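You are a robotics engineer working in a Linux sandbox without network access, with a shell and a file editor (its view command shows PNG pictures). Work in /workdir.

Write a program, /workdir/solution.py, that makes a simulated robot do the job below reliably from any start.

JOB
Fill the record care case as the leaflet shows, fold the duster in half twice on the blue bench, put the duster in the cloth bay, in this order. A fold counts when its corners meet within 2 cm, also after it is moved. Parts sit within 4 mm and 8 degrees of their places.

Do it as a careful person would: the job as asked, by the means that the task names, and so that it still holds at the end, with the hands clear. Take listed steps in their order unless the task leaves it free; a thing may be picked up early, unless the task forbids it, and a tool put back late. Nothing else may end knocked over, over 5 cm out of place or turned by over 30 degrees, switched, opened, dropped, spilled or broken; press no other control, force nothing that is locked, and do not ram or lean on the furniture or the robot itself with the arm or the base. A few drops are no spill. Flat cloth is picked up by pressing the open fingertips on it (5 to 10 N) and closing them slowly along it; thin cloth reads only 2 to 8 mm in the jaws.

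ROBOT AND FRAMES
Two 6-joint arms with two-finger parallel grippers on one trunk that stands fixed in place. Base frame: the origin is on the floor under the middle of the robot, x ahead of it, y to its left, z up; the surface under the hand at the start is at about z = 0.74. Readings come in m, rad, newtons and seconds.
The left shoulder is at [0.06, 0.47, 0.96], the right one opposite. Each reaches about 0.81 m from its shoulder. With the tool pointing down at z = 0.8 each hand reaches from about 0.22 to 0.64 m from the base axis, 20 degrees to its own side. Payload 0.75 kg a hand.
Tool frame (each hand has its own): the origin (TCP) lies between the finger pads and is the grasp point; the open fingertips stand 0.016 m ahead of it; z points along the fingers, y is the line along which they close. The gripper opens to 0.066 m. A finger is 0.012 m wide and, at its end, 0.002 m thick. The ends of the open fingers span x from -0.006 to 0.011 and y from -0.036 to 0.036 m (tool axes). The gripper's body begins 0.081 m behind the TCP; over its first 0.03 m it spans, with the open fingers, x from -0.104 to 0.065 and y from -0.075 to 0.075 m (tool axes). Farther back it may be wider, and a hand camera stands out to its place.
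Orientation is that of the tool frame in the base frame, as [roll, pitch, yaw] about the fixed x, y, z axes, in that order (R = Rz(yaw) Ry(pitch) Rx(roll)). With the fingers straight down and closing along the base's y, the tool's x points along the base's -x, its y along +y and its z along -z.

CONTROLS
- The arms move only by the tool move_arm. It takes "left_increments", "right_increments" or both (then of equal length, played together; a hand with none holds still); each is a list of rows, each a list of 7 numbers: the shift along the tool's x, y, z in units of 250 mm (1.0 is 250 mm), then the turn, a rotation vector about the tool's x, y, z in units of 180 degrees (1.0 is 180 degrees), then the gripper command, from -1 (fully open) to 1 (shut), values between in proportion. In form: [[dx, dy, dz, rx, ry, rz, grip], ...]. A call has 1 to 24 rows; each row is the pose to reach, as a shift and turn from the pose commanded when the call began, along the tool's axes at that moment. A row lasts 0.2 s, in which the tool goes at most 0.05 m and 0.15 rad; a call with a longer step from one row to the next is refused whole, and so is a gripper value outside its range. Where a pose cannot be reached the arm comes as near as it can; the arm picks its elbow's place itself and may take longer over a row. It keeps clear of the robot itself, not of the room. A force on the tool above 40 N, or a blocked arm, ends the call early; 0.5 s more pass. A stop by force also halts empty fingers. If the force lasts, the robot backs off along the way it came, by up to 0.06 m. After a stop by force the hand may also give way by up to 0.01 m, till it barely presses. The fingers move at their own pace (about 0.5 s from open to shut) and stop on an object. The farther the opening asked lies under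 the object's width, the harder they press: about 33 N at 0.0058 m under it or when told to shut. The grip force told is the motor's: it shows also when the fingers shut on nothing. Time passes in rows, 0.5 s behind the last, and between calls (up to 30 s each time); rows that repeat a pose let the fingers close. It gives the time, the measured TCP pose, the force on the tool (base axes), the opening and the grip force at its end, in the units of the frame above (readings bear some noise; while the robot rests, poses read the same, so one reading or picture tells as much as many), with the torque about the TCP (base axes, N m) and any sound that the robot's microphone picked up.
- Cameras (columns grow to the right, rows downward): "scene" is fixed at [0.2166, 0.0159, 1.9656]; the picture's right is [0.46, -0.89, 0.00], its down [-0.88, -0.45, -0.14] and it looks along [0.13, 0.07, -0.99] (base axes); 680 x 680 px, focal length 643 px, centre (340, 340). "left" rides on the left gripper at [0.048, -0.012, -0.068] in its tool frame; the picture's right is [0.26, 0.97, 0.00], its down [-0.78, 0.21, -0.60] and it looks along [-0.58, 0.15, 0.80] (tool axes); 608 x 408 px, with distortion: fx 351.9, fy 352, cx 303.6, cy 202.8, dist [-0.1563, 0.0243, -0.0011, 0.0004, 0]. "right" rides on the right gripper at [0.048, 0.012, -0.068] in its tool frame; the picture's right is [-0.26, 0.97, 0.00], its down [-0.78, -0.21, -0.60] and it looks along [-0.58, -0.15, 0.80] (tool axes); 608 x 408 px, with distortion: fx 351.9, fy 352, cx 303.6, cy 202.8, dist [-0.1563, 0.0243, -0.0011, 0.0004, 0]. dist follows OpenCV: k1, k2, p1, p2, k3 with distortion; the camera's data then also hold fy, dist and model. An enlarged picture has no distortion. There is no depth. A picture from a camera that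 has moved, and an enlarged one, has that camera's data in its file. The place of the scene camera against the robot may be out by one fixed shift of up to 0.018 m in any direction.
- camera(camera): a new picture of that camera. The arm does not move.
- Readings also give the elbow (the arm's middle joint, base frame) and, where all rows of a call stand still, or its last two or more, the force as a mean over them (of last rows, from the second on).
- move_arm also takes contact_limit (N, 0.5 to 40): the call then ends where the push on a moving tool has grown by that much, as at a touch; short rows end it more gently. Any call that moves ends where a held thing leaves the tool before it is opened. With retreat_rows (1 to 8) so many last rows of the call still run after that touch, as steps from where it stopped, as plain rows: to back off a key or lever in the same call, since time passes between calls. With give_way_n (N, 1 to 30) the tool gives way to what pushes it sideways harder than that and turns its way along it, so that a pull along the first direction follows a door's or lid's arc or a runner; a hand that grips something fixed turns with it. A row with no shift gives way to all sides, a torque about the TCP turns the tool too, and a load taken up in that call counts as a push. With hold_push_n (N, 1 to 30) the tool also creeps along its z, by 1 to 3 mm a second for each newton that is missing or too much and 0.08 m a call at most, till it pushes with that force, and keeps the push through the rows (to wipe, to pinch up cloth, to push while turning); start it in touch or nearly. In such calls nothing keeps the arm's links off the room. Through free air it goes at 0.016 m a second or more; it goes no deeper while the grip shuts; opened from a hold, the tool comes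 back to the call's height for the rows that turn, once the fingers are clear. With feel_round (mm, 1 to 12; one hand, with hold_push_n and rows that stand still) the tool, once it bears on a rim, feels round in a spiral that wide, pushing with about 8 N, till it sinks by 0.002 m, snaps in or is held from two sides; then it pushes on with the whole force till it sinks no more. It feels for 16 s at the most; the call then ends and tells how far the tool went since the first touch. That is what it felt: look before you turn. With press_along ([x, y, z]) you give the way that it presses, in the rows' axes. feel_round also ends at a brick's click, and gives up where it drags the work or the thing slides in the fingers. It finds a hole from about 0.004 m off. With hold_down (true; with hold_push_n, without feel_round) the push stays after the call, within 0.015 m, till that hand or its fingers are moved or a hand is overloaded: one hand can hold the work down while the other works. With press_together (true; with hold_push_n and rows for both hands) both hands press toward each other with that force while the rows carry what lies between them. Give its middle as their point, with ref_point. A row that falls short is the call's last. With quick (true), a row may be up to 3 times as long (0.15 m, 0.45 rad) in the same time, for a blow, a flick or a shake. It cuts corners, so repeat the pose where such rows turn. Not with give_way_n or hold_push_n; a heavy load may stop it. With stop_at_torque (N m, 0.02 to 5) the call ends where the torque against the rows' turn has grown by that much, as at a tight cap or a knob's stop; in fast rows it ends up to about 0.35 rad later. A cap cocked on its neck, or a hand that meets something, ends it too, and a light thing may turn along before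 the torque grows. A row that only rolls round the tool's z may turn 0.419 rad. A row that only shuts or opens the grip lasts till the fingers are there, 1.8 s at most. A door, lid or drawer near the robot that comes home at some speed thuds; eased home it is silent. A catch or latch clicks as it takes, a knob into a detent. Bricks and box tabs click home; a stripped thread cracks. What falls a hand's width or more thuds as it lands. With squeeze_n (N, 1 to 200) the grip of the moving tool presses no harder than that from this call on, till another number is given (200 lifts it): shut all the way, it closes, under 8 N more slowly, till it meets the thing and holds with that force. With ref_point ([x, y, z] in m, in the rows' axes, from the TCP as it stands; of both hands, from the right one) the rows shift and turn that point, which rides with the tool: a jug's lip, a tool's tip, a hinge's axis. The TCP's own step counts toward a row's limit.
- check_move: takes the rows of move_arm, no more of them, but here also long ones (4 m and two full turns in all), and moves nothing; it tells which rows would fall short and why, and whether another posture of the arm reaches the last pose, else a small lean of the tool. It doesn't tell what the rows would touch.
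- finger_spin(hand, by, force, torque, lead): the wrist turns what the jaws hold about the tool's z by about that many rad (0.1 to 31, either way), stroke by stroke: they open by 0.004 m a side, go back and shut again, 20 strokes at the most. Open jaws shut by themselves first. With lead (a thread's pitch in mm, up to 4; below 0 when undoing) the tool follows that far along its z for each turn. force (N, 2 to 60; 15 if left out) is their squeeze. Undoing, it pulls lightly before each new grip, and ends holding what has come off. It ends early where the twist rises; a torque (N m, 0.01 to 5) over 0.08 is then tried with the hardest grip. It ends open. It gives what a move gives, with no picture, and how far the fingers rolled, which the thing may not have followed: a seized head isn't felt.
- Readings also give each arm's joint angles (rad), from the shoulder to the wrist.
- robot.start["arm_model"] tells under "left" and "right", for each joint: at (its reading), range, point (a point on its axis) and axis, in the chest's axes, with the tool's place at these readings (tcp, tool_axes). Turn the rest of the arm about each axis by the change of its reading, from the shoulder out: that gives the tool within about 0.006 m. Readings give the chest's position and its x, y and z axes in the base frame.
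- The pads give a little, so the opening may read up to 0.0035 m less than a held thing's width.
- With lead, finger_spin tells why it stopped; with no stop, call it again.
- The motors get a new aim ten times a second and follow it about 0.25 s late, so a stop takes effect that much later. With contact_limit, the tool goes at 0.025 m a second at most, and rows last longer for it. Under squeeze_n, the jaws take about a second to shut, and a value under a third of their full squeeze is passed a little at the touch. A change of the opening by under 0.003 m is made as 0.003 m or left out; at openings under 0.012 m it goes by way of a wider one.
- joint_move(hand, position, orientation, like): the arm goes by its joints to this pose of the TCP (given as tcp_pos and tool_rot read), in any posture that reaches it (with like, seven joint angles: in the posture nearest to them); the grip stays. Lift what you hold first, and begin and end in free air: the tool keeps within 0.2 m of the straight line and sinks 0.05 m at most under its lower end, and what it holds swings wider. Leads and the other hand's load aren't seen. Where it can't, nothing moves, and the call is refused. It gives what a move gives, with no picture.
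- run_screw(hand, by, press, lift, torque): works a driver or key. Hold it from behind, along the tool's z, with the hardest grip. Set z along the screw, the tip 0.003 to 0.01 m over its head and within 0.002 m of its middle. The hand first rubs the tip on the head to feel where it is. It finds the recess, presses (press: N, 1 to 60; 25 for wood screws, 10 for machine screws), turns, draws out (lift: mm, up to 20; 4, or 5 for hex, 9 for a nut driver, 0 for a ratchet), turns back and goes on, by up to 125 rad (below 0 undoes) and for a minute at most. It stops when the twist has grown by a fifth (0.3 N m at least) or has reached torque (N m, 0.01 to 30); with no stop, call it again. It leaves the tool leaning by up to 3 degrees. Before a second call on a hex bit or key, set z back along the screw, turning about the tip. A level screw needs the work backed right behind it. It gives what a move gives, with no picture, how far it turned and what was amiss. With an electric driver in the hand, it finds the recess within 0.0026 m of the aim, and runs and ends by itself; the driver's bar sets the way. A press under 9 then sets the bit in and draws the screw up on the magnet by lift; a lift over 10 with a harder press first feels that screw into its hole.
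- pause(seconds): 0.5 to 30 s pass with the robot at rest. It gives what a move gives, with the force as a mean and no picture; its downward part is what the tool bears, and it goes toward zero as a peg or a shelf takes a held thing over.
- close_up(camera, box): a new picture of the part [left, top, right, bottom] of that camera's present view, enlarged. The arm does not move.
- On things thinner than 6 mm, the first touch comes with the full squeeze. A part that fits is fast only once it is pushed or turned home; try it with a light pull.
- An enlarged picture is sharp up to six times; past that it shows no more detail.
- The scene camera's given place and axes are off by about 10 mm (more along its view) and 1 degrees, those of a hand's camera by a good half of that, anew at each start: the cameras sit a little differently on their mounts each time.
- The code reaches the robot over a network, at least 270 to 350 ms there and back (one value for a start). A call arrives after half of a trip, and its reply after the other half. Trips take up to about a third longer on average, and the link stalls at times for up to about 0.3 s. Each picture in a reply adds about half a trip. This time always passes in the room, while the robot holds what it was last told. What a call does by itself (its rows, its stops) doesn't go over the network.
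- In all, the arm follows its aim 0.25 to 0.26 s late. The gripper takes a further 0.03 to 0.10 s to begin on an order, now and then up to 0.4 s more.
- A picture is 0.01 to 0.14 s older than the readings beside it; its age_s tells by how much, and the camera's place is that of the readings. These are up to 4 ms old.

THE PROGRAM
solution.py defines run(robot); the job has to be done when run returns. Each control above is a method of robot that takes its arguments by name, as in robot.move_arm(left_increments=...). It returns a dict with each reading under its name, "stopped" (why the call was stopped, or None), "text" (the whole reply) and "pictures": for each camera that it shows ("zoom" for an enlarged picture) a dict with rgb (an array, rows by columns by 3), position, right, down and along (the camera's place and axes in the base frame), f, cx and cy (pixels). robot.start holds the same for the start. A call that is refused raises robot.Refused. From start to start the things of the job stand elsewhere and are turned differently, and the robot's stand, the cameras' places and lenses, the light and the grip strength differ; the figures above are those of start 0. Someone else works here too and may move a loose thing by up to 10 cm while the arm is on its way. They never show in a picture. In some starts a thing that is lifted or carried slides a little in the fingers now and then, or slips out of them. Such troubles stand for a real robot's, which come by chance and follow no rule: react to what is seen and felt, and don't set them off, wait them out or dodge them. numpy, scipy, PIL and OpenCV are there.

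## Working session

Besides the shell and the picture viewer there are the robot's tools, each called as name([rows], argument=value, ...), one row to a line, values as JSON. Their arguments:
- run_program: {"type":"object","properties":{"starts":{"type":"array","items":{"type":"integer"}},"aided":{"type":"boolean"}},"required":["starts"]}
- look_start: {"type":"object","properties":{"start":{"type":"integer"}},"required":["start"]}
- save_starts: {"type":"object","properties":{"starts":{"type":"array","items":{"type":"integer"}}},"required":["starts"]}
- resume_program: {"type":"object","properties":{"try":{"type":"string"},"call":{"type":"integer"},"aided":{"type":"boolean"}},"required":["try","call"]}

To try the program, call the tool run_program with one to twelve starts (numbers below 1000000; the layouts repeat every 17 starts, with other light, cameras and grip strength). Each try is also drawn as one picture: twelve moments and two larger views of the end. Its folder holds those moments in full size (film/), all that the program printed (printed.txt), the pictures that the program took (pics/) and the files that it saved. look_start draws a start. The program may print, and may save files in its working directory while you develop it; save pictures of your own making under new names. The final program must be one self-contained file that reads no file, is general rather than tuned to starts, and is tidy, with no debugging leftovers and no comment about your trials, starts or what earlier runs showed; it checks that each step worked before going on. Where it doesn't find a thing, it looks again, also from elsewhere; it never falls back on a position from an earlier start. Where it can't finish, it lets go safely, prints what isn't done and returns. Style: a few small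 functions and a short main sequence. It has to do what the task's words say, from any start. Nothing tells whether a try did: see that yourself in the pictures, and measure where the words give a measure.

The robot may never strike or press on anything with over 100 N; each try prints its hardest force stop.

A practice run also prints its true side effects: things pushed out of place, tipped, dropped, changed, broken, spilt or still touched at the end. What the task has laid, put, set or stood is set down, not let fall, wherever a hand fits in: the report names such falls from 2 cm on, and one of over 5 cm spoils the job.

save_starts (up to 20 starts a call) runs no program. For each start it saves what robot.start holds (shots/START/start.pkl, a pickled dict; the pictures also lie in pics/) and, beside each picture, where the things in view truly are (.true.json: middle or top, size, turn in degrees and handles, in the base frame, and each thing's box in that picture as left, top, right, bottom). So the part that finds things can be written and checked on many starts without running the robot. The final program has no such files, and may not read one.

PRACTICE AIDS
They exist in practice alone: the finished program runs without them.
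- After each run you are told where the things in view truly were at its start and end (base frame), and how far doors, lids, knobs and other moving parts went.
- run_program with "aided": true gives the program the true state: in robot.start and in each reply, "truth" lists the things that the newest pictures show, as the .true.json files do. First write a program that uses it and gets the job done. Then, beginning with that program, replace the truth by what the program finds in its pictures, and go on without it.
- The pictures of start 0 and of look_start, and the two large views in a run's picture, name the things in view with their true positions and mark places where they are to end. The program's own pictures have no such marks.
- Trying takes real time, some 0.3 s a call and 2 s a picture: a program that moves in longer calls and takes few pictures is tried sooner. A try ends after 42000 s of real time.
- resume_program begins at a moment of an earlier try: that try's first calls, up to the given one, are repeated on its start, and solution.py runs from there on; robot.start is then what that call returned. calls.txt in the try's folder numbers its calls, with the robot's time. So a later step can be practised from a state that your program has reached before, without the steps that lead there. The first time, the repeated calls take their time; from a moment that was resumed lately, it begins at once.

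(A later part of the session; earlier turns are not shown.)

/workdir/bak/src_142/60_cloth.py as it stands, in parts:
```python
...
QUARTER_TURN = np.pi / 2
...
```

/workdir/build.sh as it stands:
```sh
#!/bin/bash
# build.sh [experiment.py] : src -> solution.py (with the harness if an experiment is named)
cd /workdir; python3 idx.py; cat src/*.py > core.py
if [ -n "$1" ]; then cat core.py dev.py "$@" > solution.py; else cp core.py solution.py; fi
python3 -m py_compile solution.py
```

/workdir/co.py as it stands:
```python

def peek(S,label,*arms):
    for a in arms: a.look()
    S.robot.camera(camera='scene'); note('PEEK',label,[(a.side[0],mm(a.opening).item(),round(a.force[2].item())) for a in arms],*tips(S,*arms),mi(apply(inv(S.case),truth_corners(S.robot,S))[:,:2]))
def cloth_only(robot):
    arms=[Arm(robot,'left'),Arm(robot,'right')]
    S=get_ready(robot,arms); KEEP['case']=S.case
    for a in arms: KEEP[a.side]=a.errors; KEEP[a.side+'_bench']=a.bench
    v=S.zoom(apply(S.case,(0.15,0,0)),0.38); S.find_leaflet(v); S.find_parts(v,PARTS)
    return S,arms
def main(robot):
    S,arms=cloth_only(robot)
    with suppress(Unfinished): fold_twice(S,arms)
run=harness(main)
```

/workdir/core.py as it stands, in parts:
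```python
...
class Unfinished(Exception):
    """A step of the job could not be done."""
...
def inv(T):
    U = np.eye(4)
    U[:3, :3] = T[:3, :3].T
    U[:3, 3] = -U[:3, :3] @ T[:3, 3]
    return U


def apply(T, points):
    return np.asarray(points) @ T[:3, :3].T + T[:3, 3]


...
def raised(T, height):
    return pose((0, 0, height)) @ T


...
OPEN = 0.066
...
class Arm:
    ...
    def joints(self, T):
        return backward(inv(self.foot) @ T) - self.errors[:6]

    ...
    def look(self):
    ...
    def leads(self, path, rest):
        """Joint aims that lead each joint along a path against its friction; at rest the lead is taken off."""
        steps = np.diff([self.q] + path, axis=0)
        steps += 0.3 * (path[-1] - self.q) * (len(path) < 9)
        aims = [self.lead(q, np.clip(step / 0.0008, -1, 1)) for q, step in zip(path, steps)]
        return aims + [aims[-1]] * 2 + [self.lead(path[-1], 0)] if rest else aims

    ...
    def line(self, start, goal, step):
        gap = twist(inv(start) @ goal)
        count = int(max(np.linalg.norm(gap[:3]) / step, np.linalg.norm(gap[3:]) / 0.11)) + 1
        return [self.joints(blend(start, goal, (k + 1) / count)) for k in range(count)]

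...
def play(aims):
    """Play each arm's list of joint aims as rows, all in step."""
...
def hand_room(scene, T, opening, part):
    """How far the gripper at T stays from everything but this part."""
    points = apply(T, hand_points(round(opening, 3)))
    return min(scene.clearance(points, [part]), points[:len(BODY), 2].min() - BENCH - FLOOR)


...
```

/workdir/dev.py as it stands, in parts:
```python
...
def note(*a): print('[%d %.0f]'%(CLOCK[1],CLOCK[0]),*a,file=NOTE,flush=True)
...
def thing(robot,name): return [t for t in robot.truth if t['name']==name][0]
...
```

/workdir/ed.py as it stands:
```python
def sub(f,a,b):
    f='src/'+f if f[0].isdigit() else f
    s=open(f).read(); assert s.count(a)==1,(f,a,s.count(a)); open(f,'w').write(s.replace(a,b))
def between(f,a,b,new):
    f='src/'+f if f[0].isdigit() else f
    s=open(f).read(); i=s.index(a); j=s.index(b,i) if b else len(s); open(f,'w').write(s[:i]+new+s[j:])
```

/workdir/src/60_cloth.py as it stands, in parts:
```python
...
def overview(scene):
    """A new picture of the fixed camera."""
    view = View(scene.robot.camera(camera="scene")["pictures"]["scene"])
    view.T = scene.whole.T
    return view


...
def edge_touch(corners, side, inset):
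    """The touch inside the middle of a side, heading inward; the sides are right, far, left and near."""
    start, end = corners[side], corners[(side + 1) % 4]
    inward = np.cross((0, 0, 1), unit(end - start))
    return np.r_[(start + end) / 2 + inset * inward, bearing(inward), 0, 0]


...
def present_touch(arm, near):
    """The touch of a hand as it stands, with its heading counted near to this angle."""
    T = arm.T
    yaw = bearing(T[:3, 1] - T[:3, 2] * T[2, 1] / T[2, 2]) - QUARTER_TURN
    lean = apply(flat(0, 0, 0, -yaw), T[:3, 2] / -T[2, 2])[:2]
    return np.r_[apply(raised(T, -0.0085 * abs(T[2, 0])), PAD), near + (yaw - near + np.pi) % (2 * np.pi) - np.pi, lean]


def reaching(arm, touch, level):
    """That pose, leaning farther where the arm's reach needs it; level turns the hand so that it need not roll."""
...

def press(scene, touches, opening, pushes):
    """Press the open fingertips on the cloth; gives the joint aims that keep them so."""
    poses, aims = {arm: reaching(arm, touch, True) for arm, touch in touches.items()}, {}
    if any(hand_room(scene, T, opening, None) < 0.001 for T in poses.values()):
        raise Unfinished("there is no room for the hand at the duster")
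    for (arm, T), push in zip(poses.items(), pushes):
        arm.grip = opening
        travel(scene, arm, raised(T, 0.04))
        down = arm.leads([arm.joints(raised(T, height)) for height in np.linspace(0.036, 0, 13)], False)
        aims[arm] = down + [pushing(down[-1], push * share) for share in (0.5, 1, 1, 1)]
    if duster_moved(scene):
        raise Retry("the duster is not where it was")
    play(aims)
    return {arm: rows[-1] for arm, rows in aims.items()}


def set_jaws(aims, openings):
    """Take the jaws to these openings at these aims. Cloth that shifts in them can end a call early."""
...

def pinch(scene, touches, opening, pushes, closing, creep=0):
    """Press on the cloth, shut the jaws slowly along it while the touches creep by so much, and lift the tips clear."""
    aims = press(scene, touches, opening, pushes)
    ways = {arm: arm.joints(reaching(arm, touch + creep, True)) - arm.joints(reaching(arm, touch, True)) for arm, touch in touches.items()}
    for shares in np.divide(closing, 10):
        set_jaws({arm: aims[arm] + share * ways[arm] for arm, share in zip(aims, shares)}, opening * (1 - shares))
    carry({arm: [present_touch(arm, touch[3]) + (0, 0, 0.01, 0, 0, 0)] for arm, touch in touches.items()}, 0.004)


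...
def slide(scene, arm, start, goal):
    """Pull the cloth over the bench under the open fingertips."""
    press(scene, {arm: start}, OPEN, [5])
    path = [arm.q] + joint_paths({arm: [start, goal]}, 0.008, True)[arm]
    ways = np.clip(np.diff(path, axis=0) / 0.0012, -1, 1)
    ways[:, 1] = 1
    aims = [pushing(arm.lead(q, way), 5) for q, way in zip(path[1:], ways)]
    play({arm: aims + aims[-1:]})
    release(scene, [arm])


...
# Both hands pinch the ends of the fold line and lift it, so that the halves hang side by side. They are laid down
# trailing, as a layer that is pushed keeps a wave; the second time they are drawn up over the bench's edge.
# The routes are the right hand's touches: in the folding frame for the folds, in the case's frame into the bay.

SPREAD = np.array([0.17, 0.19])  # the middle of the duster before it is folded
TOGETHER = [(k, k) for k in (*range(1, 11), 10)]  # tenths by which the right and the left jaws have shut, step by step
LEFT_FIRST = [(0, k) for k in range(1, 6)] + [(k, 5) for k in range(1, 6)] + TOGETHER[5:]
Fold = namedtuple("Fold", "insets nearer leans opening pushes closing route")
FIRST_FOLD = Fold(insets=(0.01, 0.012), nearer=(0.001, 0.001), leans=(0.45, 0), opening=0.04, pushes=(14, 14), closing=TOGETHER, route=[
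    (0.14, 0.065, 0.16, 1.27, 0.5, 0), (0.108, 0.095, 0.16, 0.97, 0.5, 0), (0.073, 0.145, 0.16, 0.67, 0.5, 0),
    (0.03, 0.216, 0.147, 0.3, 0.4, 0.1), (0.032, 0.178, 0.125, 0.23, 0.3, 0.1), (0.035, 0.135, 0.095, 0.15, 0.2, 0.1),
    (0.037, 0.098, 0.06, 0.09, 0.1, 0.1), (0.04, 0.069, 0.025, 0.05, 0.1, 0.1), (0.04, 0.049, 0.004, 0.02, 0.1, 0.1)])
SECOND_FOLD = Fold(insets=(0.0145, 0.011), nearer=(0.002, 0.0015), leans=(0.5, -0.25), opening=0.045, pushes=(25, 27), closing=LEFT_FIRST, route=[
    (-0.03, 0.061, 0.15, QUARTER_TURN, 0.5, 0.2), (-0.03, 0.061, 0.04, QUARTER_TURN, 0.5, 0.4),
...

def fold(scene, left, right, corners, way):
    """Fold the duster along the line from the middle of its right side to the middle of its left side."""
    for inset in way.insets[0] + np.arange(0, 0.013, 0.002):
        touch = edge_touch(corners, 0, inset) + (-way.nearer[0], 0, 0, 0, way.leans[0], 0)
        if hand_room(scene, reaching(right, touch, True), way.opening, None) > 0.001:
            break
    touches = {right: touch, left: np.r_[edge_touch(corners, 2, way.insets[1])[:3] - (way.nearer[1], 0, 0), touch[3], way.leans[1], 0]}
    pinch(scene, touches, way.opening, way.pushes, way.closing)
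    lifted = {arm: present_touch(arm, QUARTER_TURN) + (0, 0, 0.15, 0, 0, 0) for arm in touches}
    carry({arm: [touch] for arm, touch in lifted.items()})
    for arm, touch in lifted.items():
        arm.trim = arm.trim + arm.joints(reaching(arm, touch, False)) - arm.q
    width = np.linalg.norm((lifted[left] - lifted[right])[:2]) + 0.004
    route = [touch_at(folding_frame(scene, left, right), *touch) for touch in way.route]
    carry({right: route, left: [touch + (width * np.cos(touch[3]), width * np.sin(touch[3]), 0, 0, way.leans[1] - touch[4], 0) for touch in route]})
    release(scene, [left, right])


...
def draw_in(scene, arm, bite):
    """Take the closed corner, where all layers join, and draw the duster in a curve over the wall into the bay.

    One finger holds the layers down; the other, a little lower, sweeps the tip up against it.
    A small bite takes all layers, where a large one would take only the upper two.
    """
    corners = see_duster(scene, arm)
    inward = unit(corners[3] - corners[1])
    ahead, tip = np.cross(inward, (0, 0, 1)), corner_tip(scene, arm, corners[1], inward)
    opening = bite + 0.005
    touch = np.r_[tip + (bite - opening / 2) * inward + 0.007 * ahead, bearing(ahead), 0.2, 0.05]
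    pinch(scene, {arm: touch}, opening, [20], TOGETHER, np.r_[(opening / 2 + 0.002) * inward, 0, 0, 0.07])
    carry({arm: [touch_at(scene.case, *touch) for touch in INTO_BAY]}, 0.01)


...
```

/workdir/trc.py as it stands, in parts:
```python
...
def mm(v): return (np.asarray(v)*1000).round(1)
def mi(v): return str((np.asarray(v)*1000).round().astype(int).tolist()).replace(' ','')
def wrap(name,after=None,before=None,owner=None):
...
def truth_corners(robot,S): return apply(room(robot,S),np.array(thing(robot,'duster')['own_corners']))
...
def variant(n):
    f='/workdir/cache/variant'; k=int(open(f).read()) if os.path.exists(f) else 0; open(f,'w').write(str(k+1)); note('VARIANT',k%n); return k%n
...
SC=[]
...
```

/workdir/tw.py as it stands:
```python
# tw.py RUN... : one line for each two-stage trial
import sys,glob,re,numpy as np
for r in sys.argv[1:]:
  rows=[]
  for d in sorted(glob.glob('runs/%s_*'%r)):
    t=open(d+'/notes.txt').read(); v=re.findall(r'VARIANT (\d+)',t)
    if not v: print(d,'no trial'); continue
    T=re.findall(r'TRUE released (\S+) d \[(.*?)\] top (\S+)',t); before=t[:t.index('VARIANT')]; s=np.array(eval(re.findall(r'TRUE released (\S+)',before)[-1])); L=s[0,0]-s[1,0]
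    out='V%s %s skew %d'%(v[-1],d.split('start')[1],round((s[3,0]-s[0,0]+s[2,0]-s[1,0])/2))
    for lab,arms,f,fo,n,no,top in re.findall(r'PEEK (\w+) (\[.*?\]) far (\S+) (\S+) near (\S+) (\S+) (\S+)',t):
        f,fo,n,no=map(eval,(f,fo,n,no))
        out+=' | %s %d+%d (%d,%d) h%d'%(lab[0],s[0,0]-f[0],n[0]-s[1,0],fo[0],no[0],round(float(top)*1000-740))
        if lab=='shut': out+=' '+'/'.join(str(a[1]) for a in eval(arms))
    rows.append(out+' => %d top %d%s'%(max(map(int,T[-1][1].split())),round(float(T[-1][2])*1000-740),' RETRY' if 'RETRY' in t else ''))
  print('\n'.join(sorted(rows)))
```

```bash
cd /workdir && python3 tw.py 160 161 162 163 && cat t72.py | head -40
```

```text
runs/160_start1758 no trial
V0 1752 skew 2 | h 8+11 (3,1) h17 | w 7+10 (3,1) h16 | s 18+19 (5,1) h23 1.9/3.0 => 8 top 24
V0 1753 skew -2 | h 8+7 (-2,-3) h17 | w 9+8 (-2,-3) h20 | s 19+25 (7,-10) h17 1.9/1.6 => 144 top 43
V0 1759 skew 0 | h 9+11 (1,-3) h18 | w 9+10 (0,-3) h20 | s 15+20 (1,-2) h22 4.2/3.2 => 6 top 12
V0 1770 skew -2 | h 8+9 (-1,-2) h16 | w 8+9 (-2,-2) h19 | s 18+18 (0,-3) h24 1.7/2.6 => 5 top 22
V0 1775 skew -1 | h 6+12 (-1,-2) h17 | w 8+11 (-1,-1) h20 | s 15+21 (0,-2) h22 4.3/3.4 => 7 top 11
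V0 1776 skew 0 | h 7+11 (0,-1) h18 | w 7+11 (0,-1) h19 | s 14+21 (0,-2) h26 3.8/3.0 => 6 top 13
V1 1755 skew 0 | h 10+7 (0,-1) h17 | w 10+7 (1,-1) h18 | s 18+22 (4,-3) h26 4.1/2.7 => 8 top 14
V1 1757 skew -2 | h 8+12 (-1,-2) h16 | w 7+11 (-1,-2) h19 | s 13+23 (1,-2) h25 2.4/2.6 => 6 top 14
V1 1769 skew 0 | h 7+10 (1,1) h19 | w 7+10 (2,1) h20 | s 14+21 (2,-1) h23 2.6/3.2 => 7 top 12
V1 1772 skew 0 | h 10+8 (1,0) h18 | w 9+8 (0,-1) h20 | s 15+20 (1,-2) h24 2.4/3.2 => 14 top 20
V1 1774 skew -1 | h 9+9 (0,-2) h17 | w 9+6 (0,-2) h15 | s 14+22 (1,-3) h25 1.6/3.2 => 13 top 18
V0 172 skew 1 | h 10+10 (2,0) h17 | w 9+5 (2,0) h15 | s 19+17 (2,-1) h24 1.8/2.1 => 33 top 19
V0 1753 skew 0 | h 8+13 (0,-4) h16 | w 8+12 (0,-4) h19 | s 16+20 (1,-3) h23 1.6/3.2 => 3 top 16
V0 1758 skew -2 | h 8+10 (0,-2) h15 | w 8+6 (0,-2) h15 | s 19+16 (1,-1) h22 1.6/3.5 => 21 top 19
V0 1793 skew 2 | h 7+12 (2,1) h18 | w 6+11 (2,1) h20 | s 15+23 (2,-1) h24 2.4/3.1 => 7 top 15
V0 1803 skew 0 | h 9+12 (0,-3) h17 | w 8+8 (1,-3) h15 | s 14+22 (4,-3) h27 1.8/1.8 => 153 top 24
V0 1804 skew 0 | h 8+12 (2,-2) h14 | w 9+10 (3,-1) h18 | s 18+18 (3,-3) h24 1.8/4.2 => 5 top 24
V1 1704 skew 0 | h 7+11 (0,-1) h12 | w 7+7 (0,-1) h13 | s 16+19 (0,-2) h28 3.8/2.7 => 9 top 13
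V1 1786 skew -1 | h 6+12 (0,-1) h12 | w 6+11 (-1,-2) h16 | s 16+19 (0,-2) h23 1.8/3.2 => 11 top 20
V1 1787 skew -2 | h 9+10 (-2,-2) h14 | w 10+9 (-1,-2) h17 | s 15+22 (0,-3) h23 2.6/3.0 => 3 top 12
V1 1789 skew 0 | h 11+11 (2,-2) h17 | w 11+9 (2,-2) h21 | s 20+26 (4,-5) h25 2.4/3.2 => 9 top 17
V1 1791 skew -4 | h 7+11 (-2,-4) h12 | w 7+10 (-2,-4) h16 | s 19+30 (1,-11) h24 1.6/3.6 => 16 top 15
V1 1792 skew -4 | h 9+9 (-2,-4) h16 | w 9+6 (-2,-4) h18 | s 18+34 (0,-17) h26 1.6/2.8 => 12 top 18
V0 1758 skew -3 | h 9+9 (-2,-3) h18 | w 9+8 (-2,-3) h19 | s 18+18 (0,-4) h24 2.3/3.0 => 5 top 14
V0 1806 skew 0 | h 8+12 (2,-1) h18 | w 8+11 (2,-1) h19 | s 15+23 (5,-9) h27 2.0/1.7 => 105 top 26
V0 1808 skew -2 | h 9+7 (-1,-2) h16 | w 9+8 (-1,-2) h19 | s 14+19 (0,-2) h26 4.3/2.9 => 15 top 15
V0 1809 skew 0 | h 10+9 (1,0) h16 | w 10+9 (1,0) h21 | s 19+19 (1,-2) h23 1.7/3.1 => 7 top 18
V0 1820 skew 2 | h 9+12 (3,1) h15 | w 9+12 (3,0) h19 | s 14+23 (4,-2) h23 3.1/1.6 => 222 top 32
V0 1823 skew -1 | h 8+9 (0,-1) h16 | w 9+9 (0,-1) h19 | s 19+16 (0,-1) h23 4.2/3.5 => 7 top 12
V1 172 skew 0 | h 8+10 (0,-2) h16 | w 9+10 (0,-2) h20 | s 17+21 (0,-4) h25 2.1/3.1 => 8 top 17
V1 1803 skew 0 | h 6+11 (0,-1) h17 | w 6+11 (0,-2) h19 | s 16+24 (2,-4) h24 1.8/1.8 => 216 top 24
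V1 1810 skew 0 | h 6+9 (0,-1) h17 | w 8+9 (0,-2) h21 | s 15+17 (0,-2) h25 3.2/3.5 => 5 top 12
V1 1821 skew 0 | h 10+9 (2,0) h15 | w 9+8 (2,0) h19 | s 18+16 (2,-1) h24 4.0/4.6 => 5 top 11
V1 1825 skew 0 | h 11+13 (2,-4) h18 | w 10+12 (3,-4) h19 | s 15+20 (2,-1) h24 4.1/2.9 => 9 top 13
V1 1827 skew -2 | h 8+9 (-1,-2) h18 | w 9+9 (0,-2) h20 | s 17+20 (2,-3) h27 2.4/3.4 => 9 top 16
V0 1820 skew 0 | h 7+8 (-1,-2) h17 | w 8+8 (0,-2) h19 | s 15+38 (0,-19) h28 2.4/3.4 => 18 top 16
V0 1837 skew 0 | h 8+11 (1,-1) h18 | w 8+10 (2,0) h19 | s 17+22 (2,-2) h26 2.4/3.2 => 11 top 17
V0 1838 skew 0 | h 7+11 (-1,-2) h17 | w 8+11 (-1,-1) h20 | s 15+25 (-1,-4) h25 4.2/2.9 => 6 top 12
V0 1843 skew -2 | h 8+8 (0,-1) h17 | w 9+8 (-1,-1) h19 | s 17+17 (0,-2) h26 2.0/2.7 => 9 top 14
V0 1844 skew -2 | h 9+8 (-1,-2) h18 | w 8+8 (-2,-2) h19 | s 17+17 (1,-1) h22 3.7/3.3 => 5 top 11
V0 1855 skew 0 | h 11+11 (2,-2) h17 | w 10+10 (1,-2) h19 | s 19+22 (5,-2) h23 4.1/2.9 => 7 top 15
V1 1803 skew 0 | h 10+14 (2,-4) h18 | w 9+14 (2,-5) h18 | s 16+21 (1,-2) h24 2.1/3.4 => 5 top 12
V1 1806 skew 0 | h 6+10 (-1,-1) h18 | w 9+9 (-1,-1) h20 | s 16+20 (0,-4) h28 2.3/3.6 => 5 top 14
V1 1840 skew 2 | h 7+11 (2,0) h17 | w 8+11 (2,0) h18 | s 17+24 (6,1) h26 4.1/9.6 => 97 top 24
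V1 1842 skew 0 | h 8+10 (2,0) h17 | w 8+10 (2,0) h19 | s 14+23 (1,-4) h27 4.4/3.4 => 7 top 12
V1 1854 skew 2 | h 8+9 (2,1) h17 | w 8+9 (2,1) h20 | s 19+18 (4,-1) h25 2.4/3.2 => 15 top 18
V1 1857 skew -2 | h 7+7 (-1,-2) h18 | w 9+7 (-1,-2) h20 | s 15+33 (-1,-14) h26 4.1/3.1 => 15 top 14
# held wave: true middle line of the strip (green), left fingertips by the left arm's model (red), in the right camera
from tools import *
import re,sys
ims=[];lab=[]
for d in sorted(glob.glob('/workdir/runs/%s_*'%sys.argv[1])):
    t=open(d+'/notes.txt').read(); m=re.findall(r'\[(\d+) \d+\] PEEK held',t)
    if not m: continue
    n=int(m[0]); D=load(d); L,R=arms_of(d); C=D['keep']['corners']; c=C[max(k for k in C if k<n)]
    v=view(d,n-1); l=[x for x in D['log'] if x['n']<n and 'left_tcp_pos' in x['r']][-1]['r']; L.read(l); R.read(l)
    mid=c.mean(0); u=unit(c[0]+c[3]-c[1]-c[2]); w=np.cross(u,(0,0,1)); mid[2]=BENCH+0.002
    im=np.ascontiguousarray(np.clip(v.rgb*1.25,0,255).astype(np.uint8))
    dots(im,v.project(mid+np.outer(np.linspace(0,0.15,9),w)),(0,255,0),16)
    tp=lambda a:apply(a.T,np.array([(0.011,s*a.opening/2,0.016) for s in(-1,1)]))
    dots(im,v.project(np.vstack([tp(L),tp(R)])),(255,0,0),16)
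    print(d[-4:],'finger centre - true middle: R %.1f L %.1f'%tuple(1000*(tp(a).mean(0)-mid)@u for a in (R,L)),'R inset %.1f'%(150-1000*(tp(R).mean(0)-mid)@w),'skew deg %.1f'%np.degrees(np.arcsin(unit(np.diff(tp(R),axis=0)[0])@w)))
    ims.append(cv2.resize(im[70:300,200:440][::-1,::-1],None,fx=1.5,fy=1.5,interpolation=cv2.INTER_CUBIC)); lab.append(d[-4:])
mont(ims,4,'v/a.png',labels=lab,scale=1)
```

```bash
cd /workdir && cp -r src bak/src_163 && python3 - <<'E'
from ed import *
f='src/60_cloth.py'
sub(f,'''def press(scene, touches, opening, pushes):''','''def press(scene, touches, openings, pushes):''')
sub(f,'''    if any(hand_room(scene, T, opening, None) < 0.001 for T in poses.values()):
        raise Unfinished("there is no room for the hand at the duster")
    for (arm, T), push in zip(poses.items(), pushes):''','''    if any(hand_room(scene, T, opening, None) < 0.001 for T, opening in zip(poses.values(), openings)):
        raise Unfinished("there is no room for the hand at the duster")
    for (arm, T), opening, push in zip(poses.items(), openings, pushes):''')
sub(f,'''def pinch(scene, touches, opening, pushes, closing, creep=0):
    """Press on the cloth, shut the jaws slowly along it while the touches creep by so much, and lift the tips clear."""
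    aims = press(scene, touches, opening, pushes)
    ways = {arm: arm.joints(reaching(arm, touch + creep, True)) - arm.joints(reaching(arm, touch, True)) for arm, touch in touches.items()}
    for shares in np.divide(closing, 10):
        set_jaws({arm: aims[arm] + share * ways[arm] for arm, share in zip(aims, shares)}, opening * (1 - shares))
''','''def ruck(scene, touches, openings, pushes):
    """Push up a low wave in all layers, and leave it standing."""
    aims = press(scene, touches, openings, pushes)
    for gathered in np.linspace(0, 0.0165, 5)[1:]:
        set_jaws(aims, openings - gathered)
    with suppress(Retry):
        play({arm: arm.leads(arm.line(arm.T, raised(arm.T, 0.03), 0.005), True) for arm in touches})
    scene.latest = overview(scene)


def pinch(scene, touches, openings, pushes, creep=0):
    """Press on the cloth, shut the jaws slowly along it while the touches creep by so much, and lift the tips clear."""
    aims = press(scene, touches, openings, pushes)
    ways = {arm: arm.joints(reaching(arm, touch + creep, True)) - arm.joints(reaching(arm, touch, True)) for arm, touch in touches.items()}
    for share in np.r_[1:11, 10] / 10:
        set_jaws({arm: aims[arm] + share * ways[arm] for arm in aims}, np.multiply(openings, 1 - share))
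''')
sub(f,'''    press(scene, {arm: start}, OPEN, [5])''','''    press(scene, {arm: start}, [OPEN], [5])''')
sub(f,'''# trailing, as a layer that is pushed keeps a wave; the second time they are drawn up over the bench's edge.
# The routes''','''# trailing, as a layer that is pushed keeps a wave; the second time they are drawn up over the bench's edge.
# Two layers are first rucked up with wide jaws, or the pinch would take the upper one alone.
# Pairs of figures are for the right and the left hand. The routes''')
sub(f,'''TOGETHER = [(k, k) for k in (*range(1, 11), 10)]  # tenths by which the right and the left jaws have shut, step by step
LEFT_FIRST = [(0, k) for k in range(1, 6)] + [(k, 5) for k in range(1, 6)] + TOGETHER[5:]
Fold = namedtuple("Fold", "insets nearer leans opening pushes closing route")
FIRST_FOLD = Fold(insets=(0.01, 0.012), nearer=(0.001, 0.001), leans=(0.45, 0), opening=0.04, pushes=(14, 14), closing=TOGETHER, route=[
''','''Grip = namedtuple("Grip", "action nearer openings pushes")
Fold = namedtuple("Fold", "insets leans grips route")
ONE_LAYER = [Grip(pinch, nearer=(0.001, 0.001), openings=(0.04, 0.04), pushes=(14, 14))]
TWO_LAYERS = [Grip(ruck, nearer=(0.0055, 0.0003), openings=(0.057, 0.0525), pushes=(25, 27)),
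              Grip(pinch, nearer=(0.002, 0.0003), openings=(0.032, 0.032), pushes=(22, 20))]
FIRST_FOLD = Fold(insets=(0.01, 0.012), leans=(0.45, 0), grips=ONE_LAYER, route=[
''')
sub(f,'''SECOND_FOLD = Fold(insets=(0.0145, 0.011), nearer=(0.002, 0.0015), leans=(0.5, -0.25), opening=0.045, pushes=(25, 27), closing=LEFT_FIRST, route=[''','''SECOND_FOLD = Fold(insets=(0.0145, 0.011), leans=(0.5, -0.25), grips=TWO_LAYERS, route=[''')
sub(f,'''def fold(scene, left, right, corners, way):
    """Fold the duster along the line from the middle of its right side to the middle of its left side."""
    for inset in way.insets[0] + np.arange(0, 0.013, 0.002):
        touch = edge_touch(corners, 0, inset) + (-way.nearer[0], 0, 0, 0, way.leans[0], 0)
        if hand_room(scene, reaching(right, touch, True), way.opening, None) > 0.001:
            break
    touches = {right: touch, left: np.r_[edge_touch(corners, 2, way.insets[1])[:3] - (way.nearer[1], 0, 0), touch[3], way.leans[1], 0]}
    pinch(scene, touches, way.opening, way.pushes, way.closing)
    lifted = {arm: present_touch(arm, QUARTER_TURN) + (0, 0, 0.15, 0, 0, 0) for arm in touches}
''','''def line_ends(scene, left, right, corners, way, grip):
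    """The touches at the ends of the fold line; the right one lies farther in where the case is in its way."""
    for inset in way.insets[0] + np.arange(0, 0.013, 0.002):
        touch = edge_touch(corners, 0, inset) + (-grip.nearer[0], 0, 0, 0, way.leans[0], 0)
        if hand_room(scene, reaching(right, touch, True), grip.openings[0], None) > 0.001:
            break
    return {right: touch, left: np.r_[edge_touch(corners, 2, way.insets[1])[:3] - (grip.nearer[1], 0, 0), touch[3], way.leans[1], 0]}


def fold(scene, left, right, corners, way):
    """Fold the duster along the line from the middle of its right side to the middle of its left side."""
    for grip in way.grips:
        grip.action(scene, line_ends(scene, left, right, corners, way, grip), grip.openings, grip.pushes)
    lifted = {arm: present_touch(arm, QUARTER_TURN) + (0, 0, 0.15, 0, 0, 0) for arm in (right, left)}
''')
sub(f,'''    pinch(scene, {arm: touch}, opening, [20], TOGETHER, np.r_''','''    pinch(scene, {arm: touch}, [opening], [20], np.r_''')
E
cat > e76.py <<'E'

def brief(S,label,*arms):
    S.robot.camera(camera='scene'); c=apply(inv(S.case),truth_corners(S.robot,S))[:,:2]
    for a in arms: a.look()
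    note('PEEK',label,[(a.side[0],mm(a.opening).item(),round(a.force[2].item())) for a in arms],'far',mi(c[0]),mi(c[3]-c[0]),'near',mi(c[1]),mi(c[2]-c[1]),thing(S.robot,'duster')['top_z'])
N=[0]
def _sj(r,aims,o):
    if N[0]==1 and len(o)==2 and abs(o[0]-TWO_LAYERS[0].openings[0]+0.0165)<1e-6: brief(SC[-1],'held',*aims)
wrap('set_jaws',_sj)
def _ruck(S,t,o,p):
    N[0]+=1; TWO_LAYERS[1]=TWO_LAYERS[1]._replace(**VARIANTS[variant(len(VARIANTS))]); ruck(S,t,o,p); brief(S,'wave',*t)
def _pinch2(S,t,o,p): pinch(S,t,o,p); brief(S,'shut',*t)
ONE_LAYER[0]=ONE_LAYER[0]._replace(action=pinch); TWO_LAYERS[:]=TWO_LAYERS[0]._replace(action=_ruck),TWO_LAYERS[1]._replace(action=_pinch2)
VARIANTS=[dict(nearer=(0.0005,-0.0005),openings=(0.032,0.032)),dict(nearer=(0.0015,0.0),openings=(0.029,0.029))]
E
cat > e76s.py <<'E'

def _f(r,*a):
    if N[0]: raise Unfinished('enough')
wrap('fold',_f)
E
echo 0 > cache/variant; ./build.sh tr.py trc.py e76.py e76s.py co.py; python3 -c "print([s for s in range(1858,1960) if s%17 in (1,2,4,6,7,8)])"
```

```text
[1859, 1860, 1861, 1871, 1872, 1874, 1876, 1877, 1878, 1888, 1889, 1891, 1893, 1894, 1895, 1905, 1906, 1908, 1910, 1911, 1912, 1922, 1923, 1925, 1927, 1928, 1929, 1939, 1940, 1942, 1944, 1945, 1946, 1956, 1957, 1959]
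```

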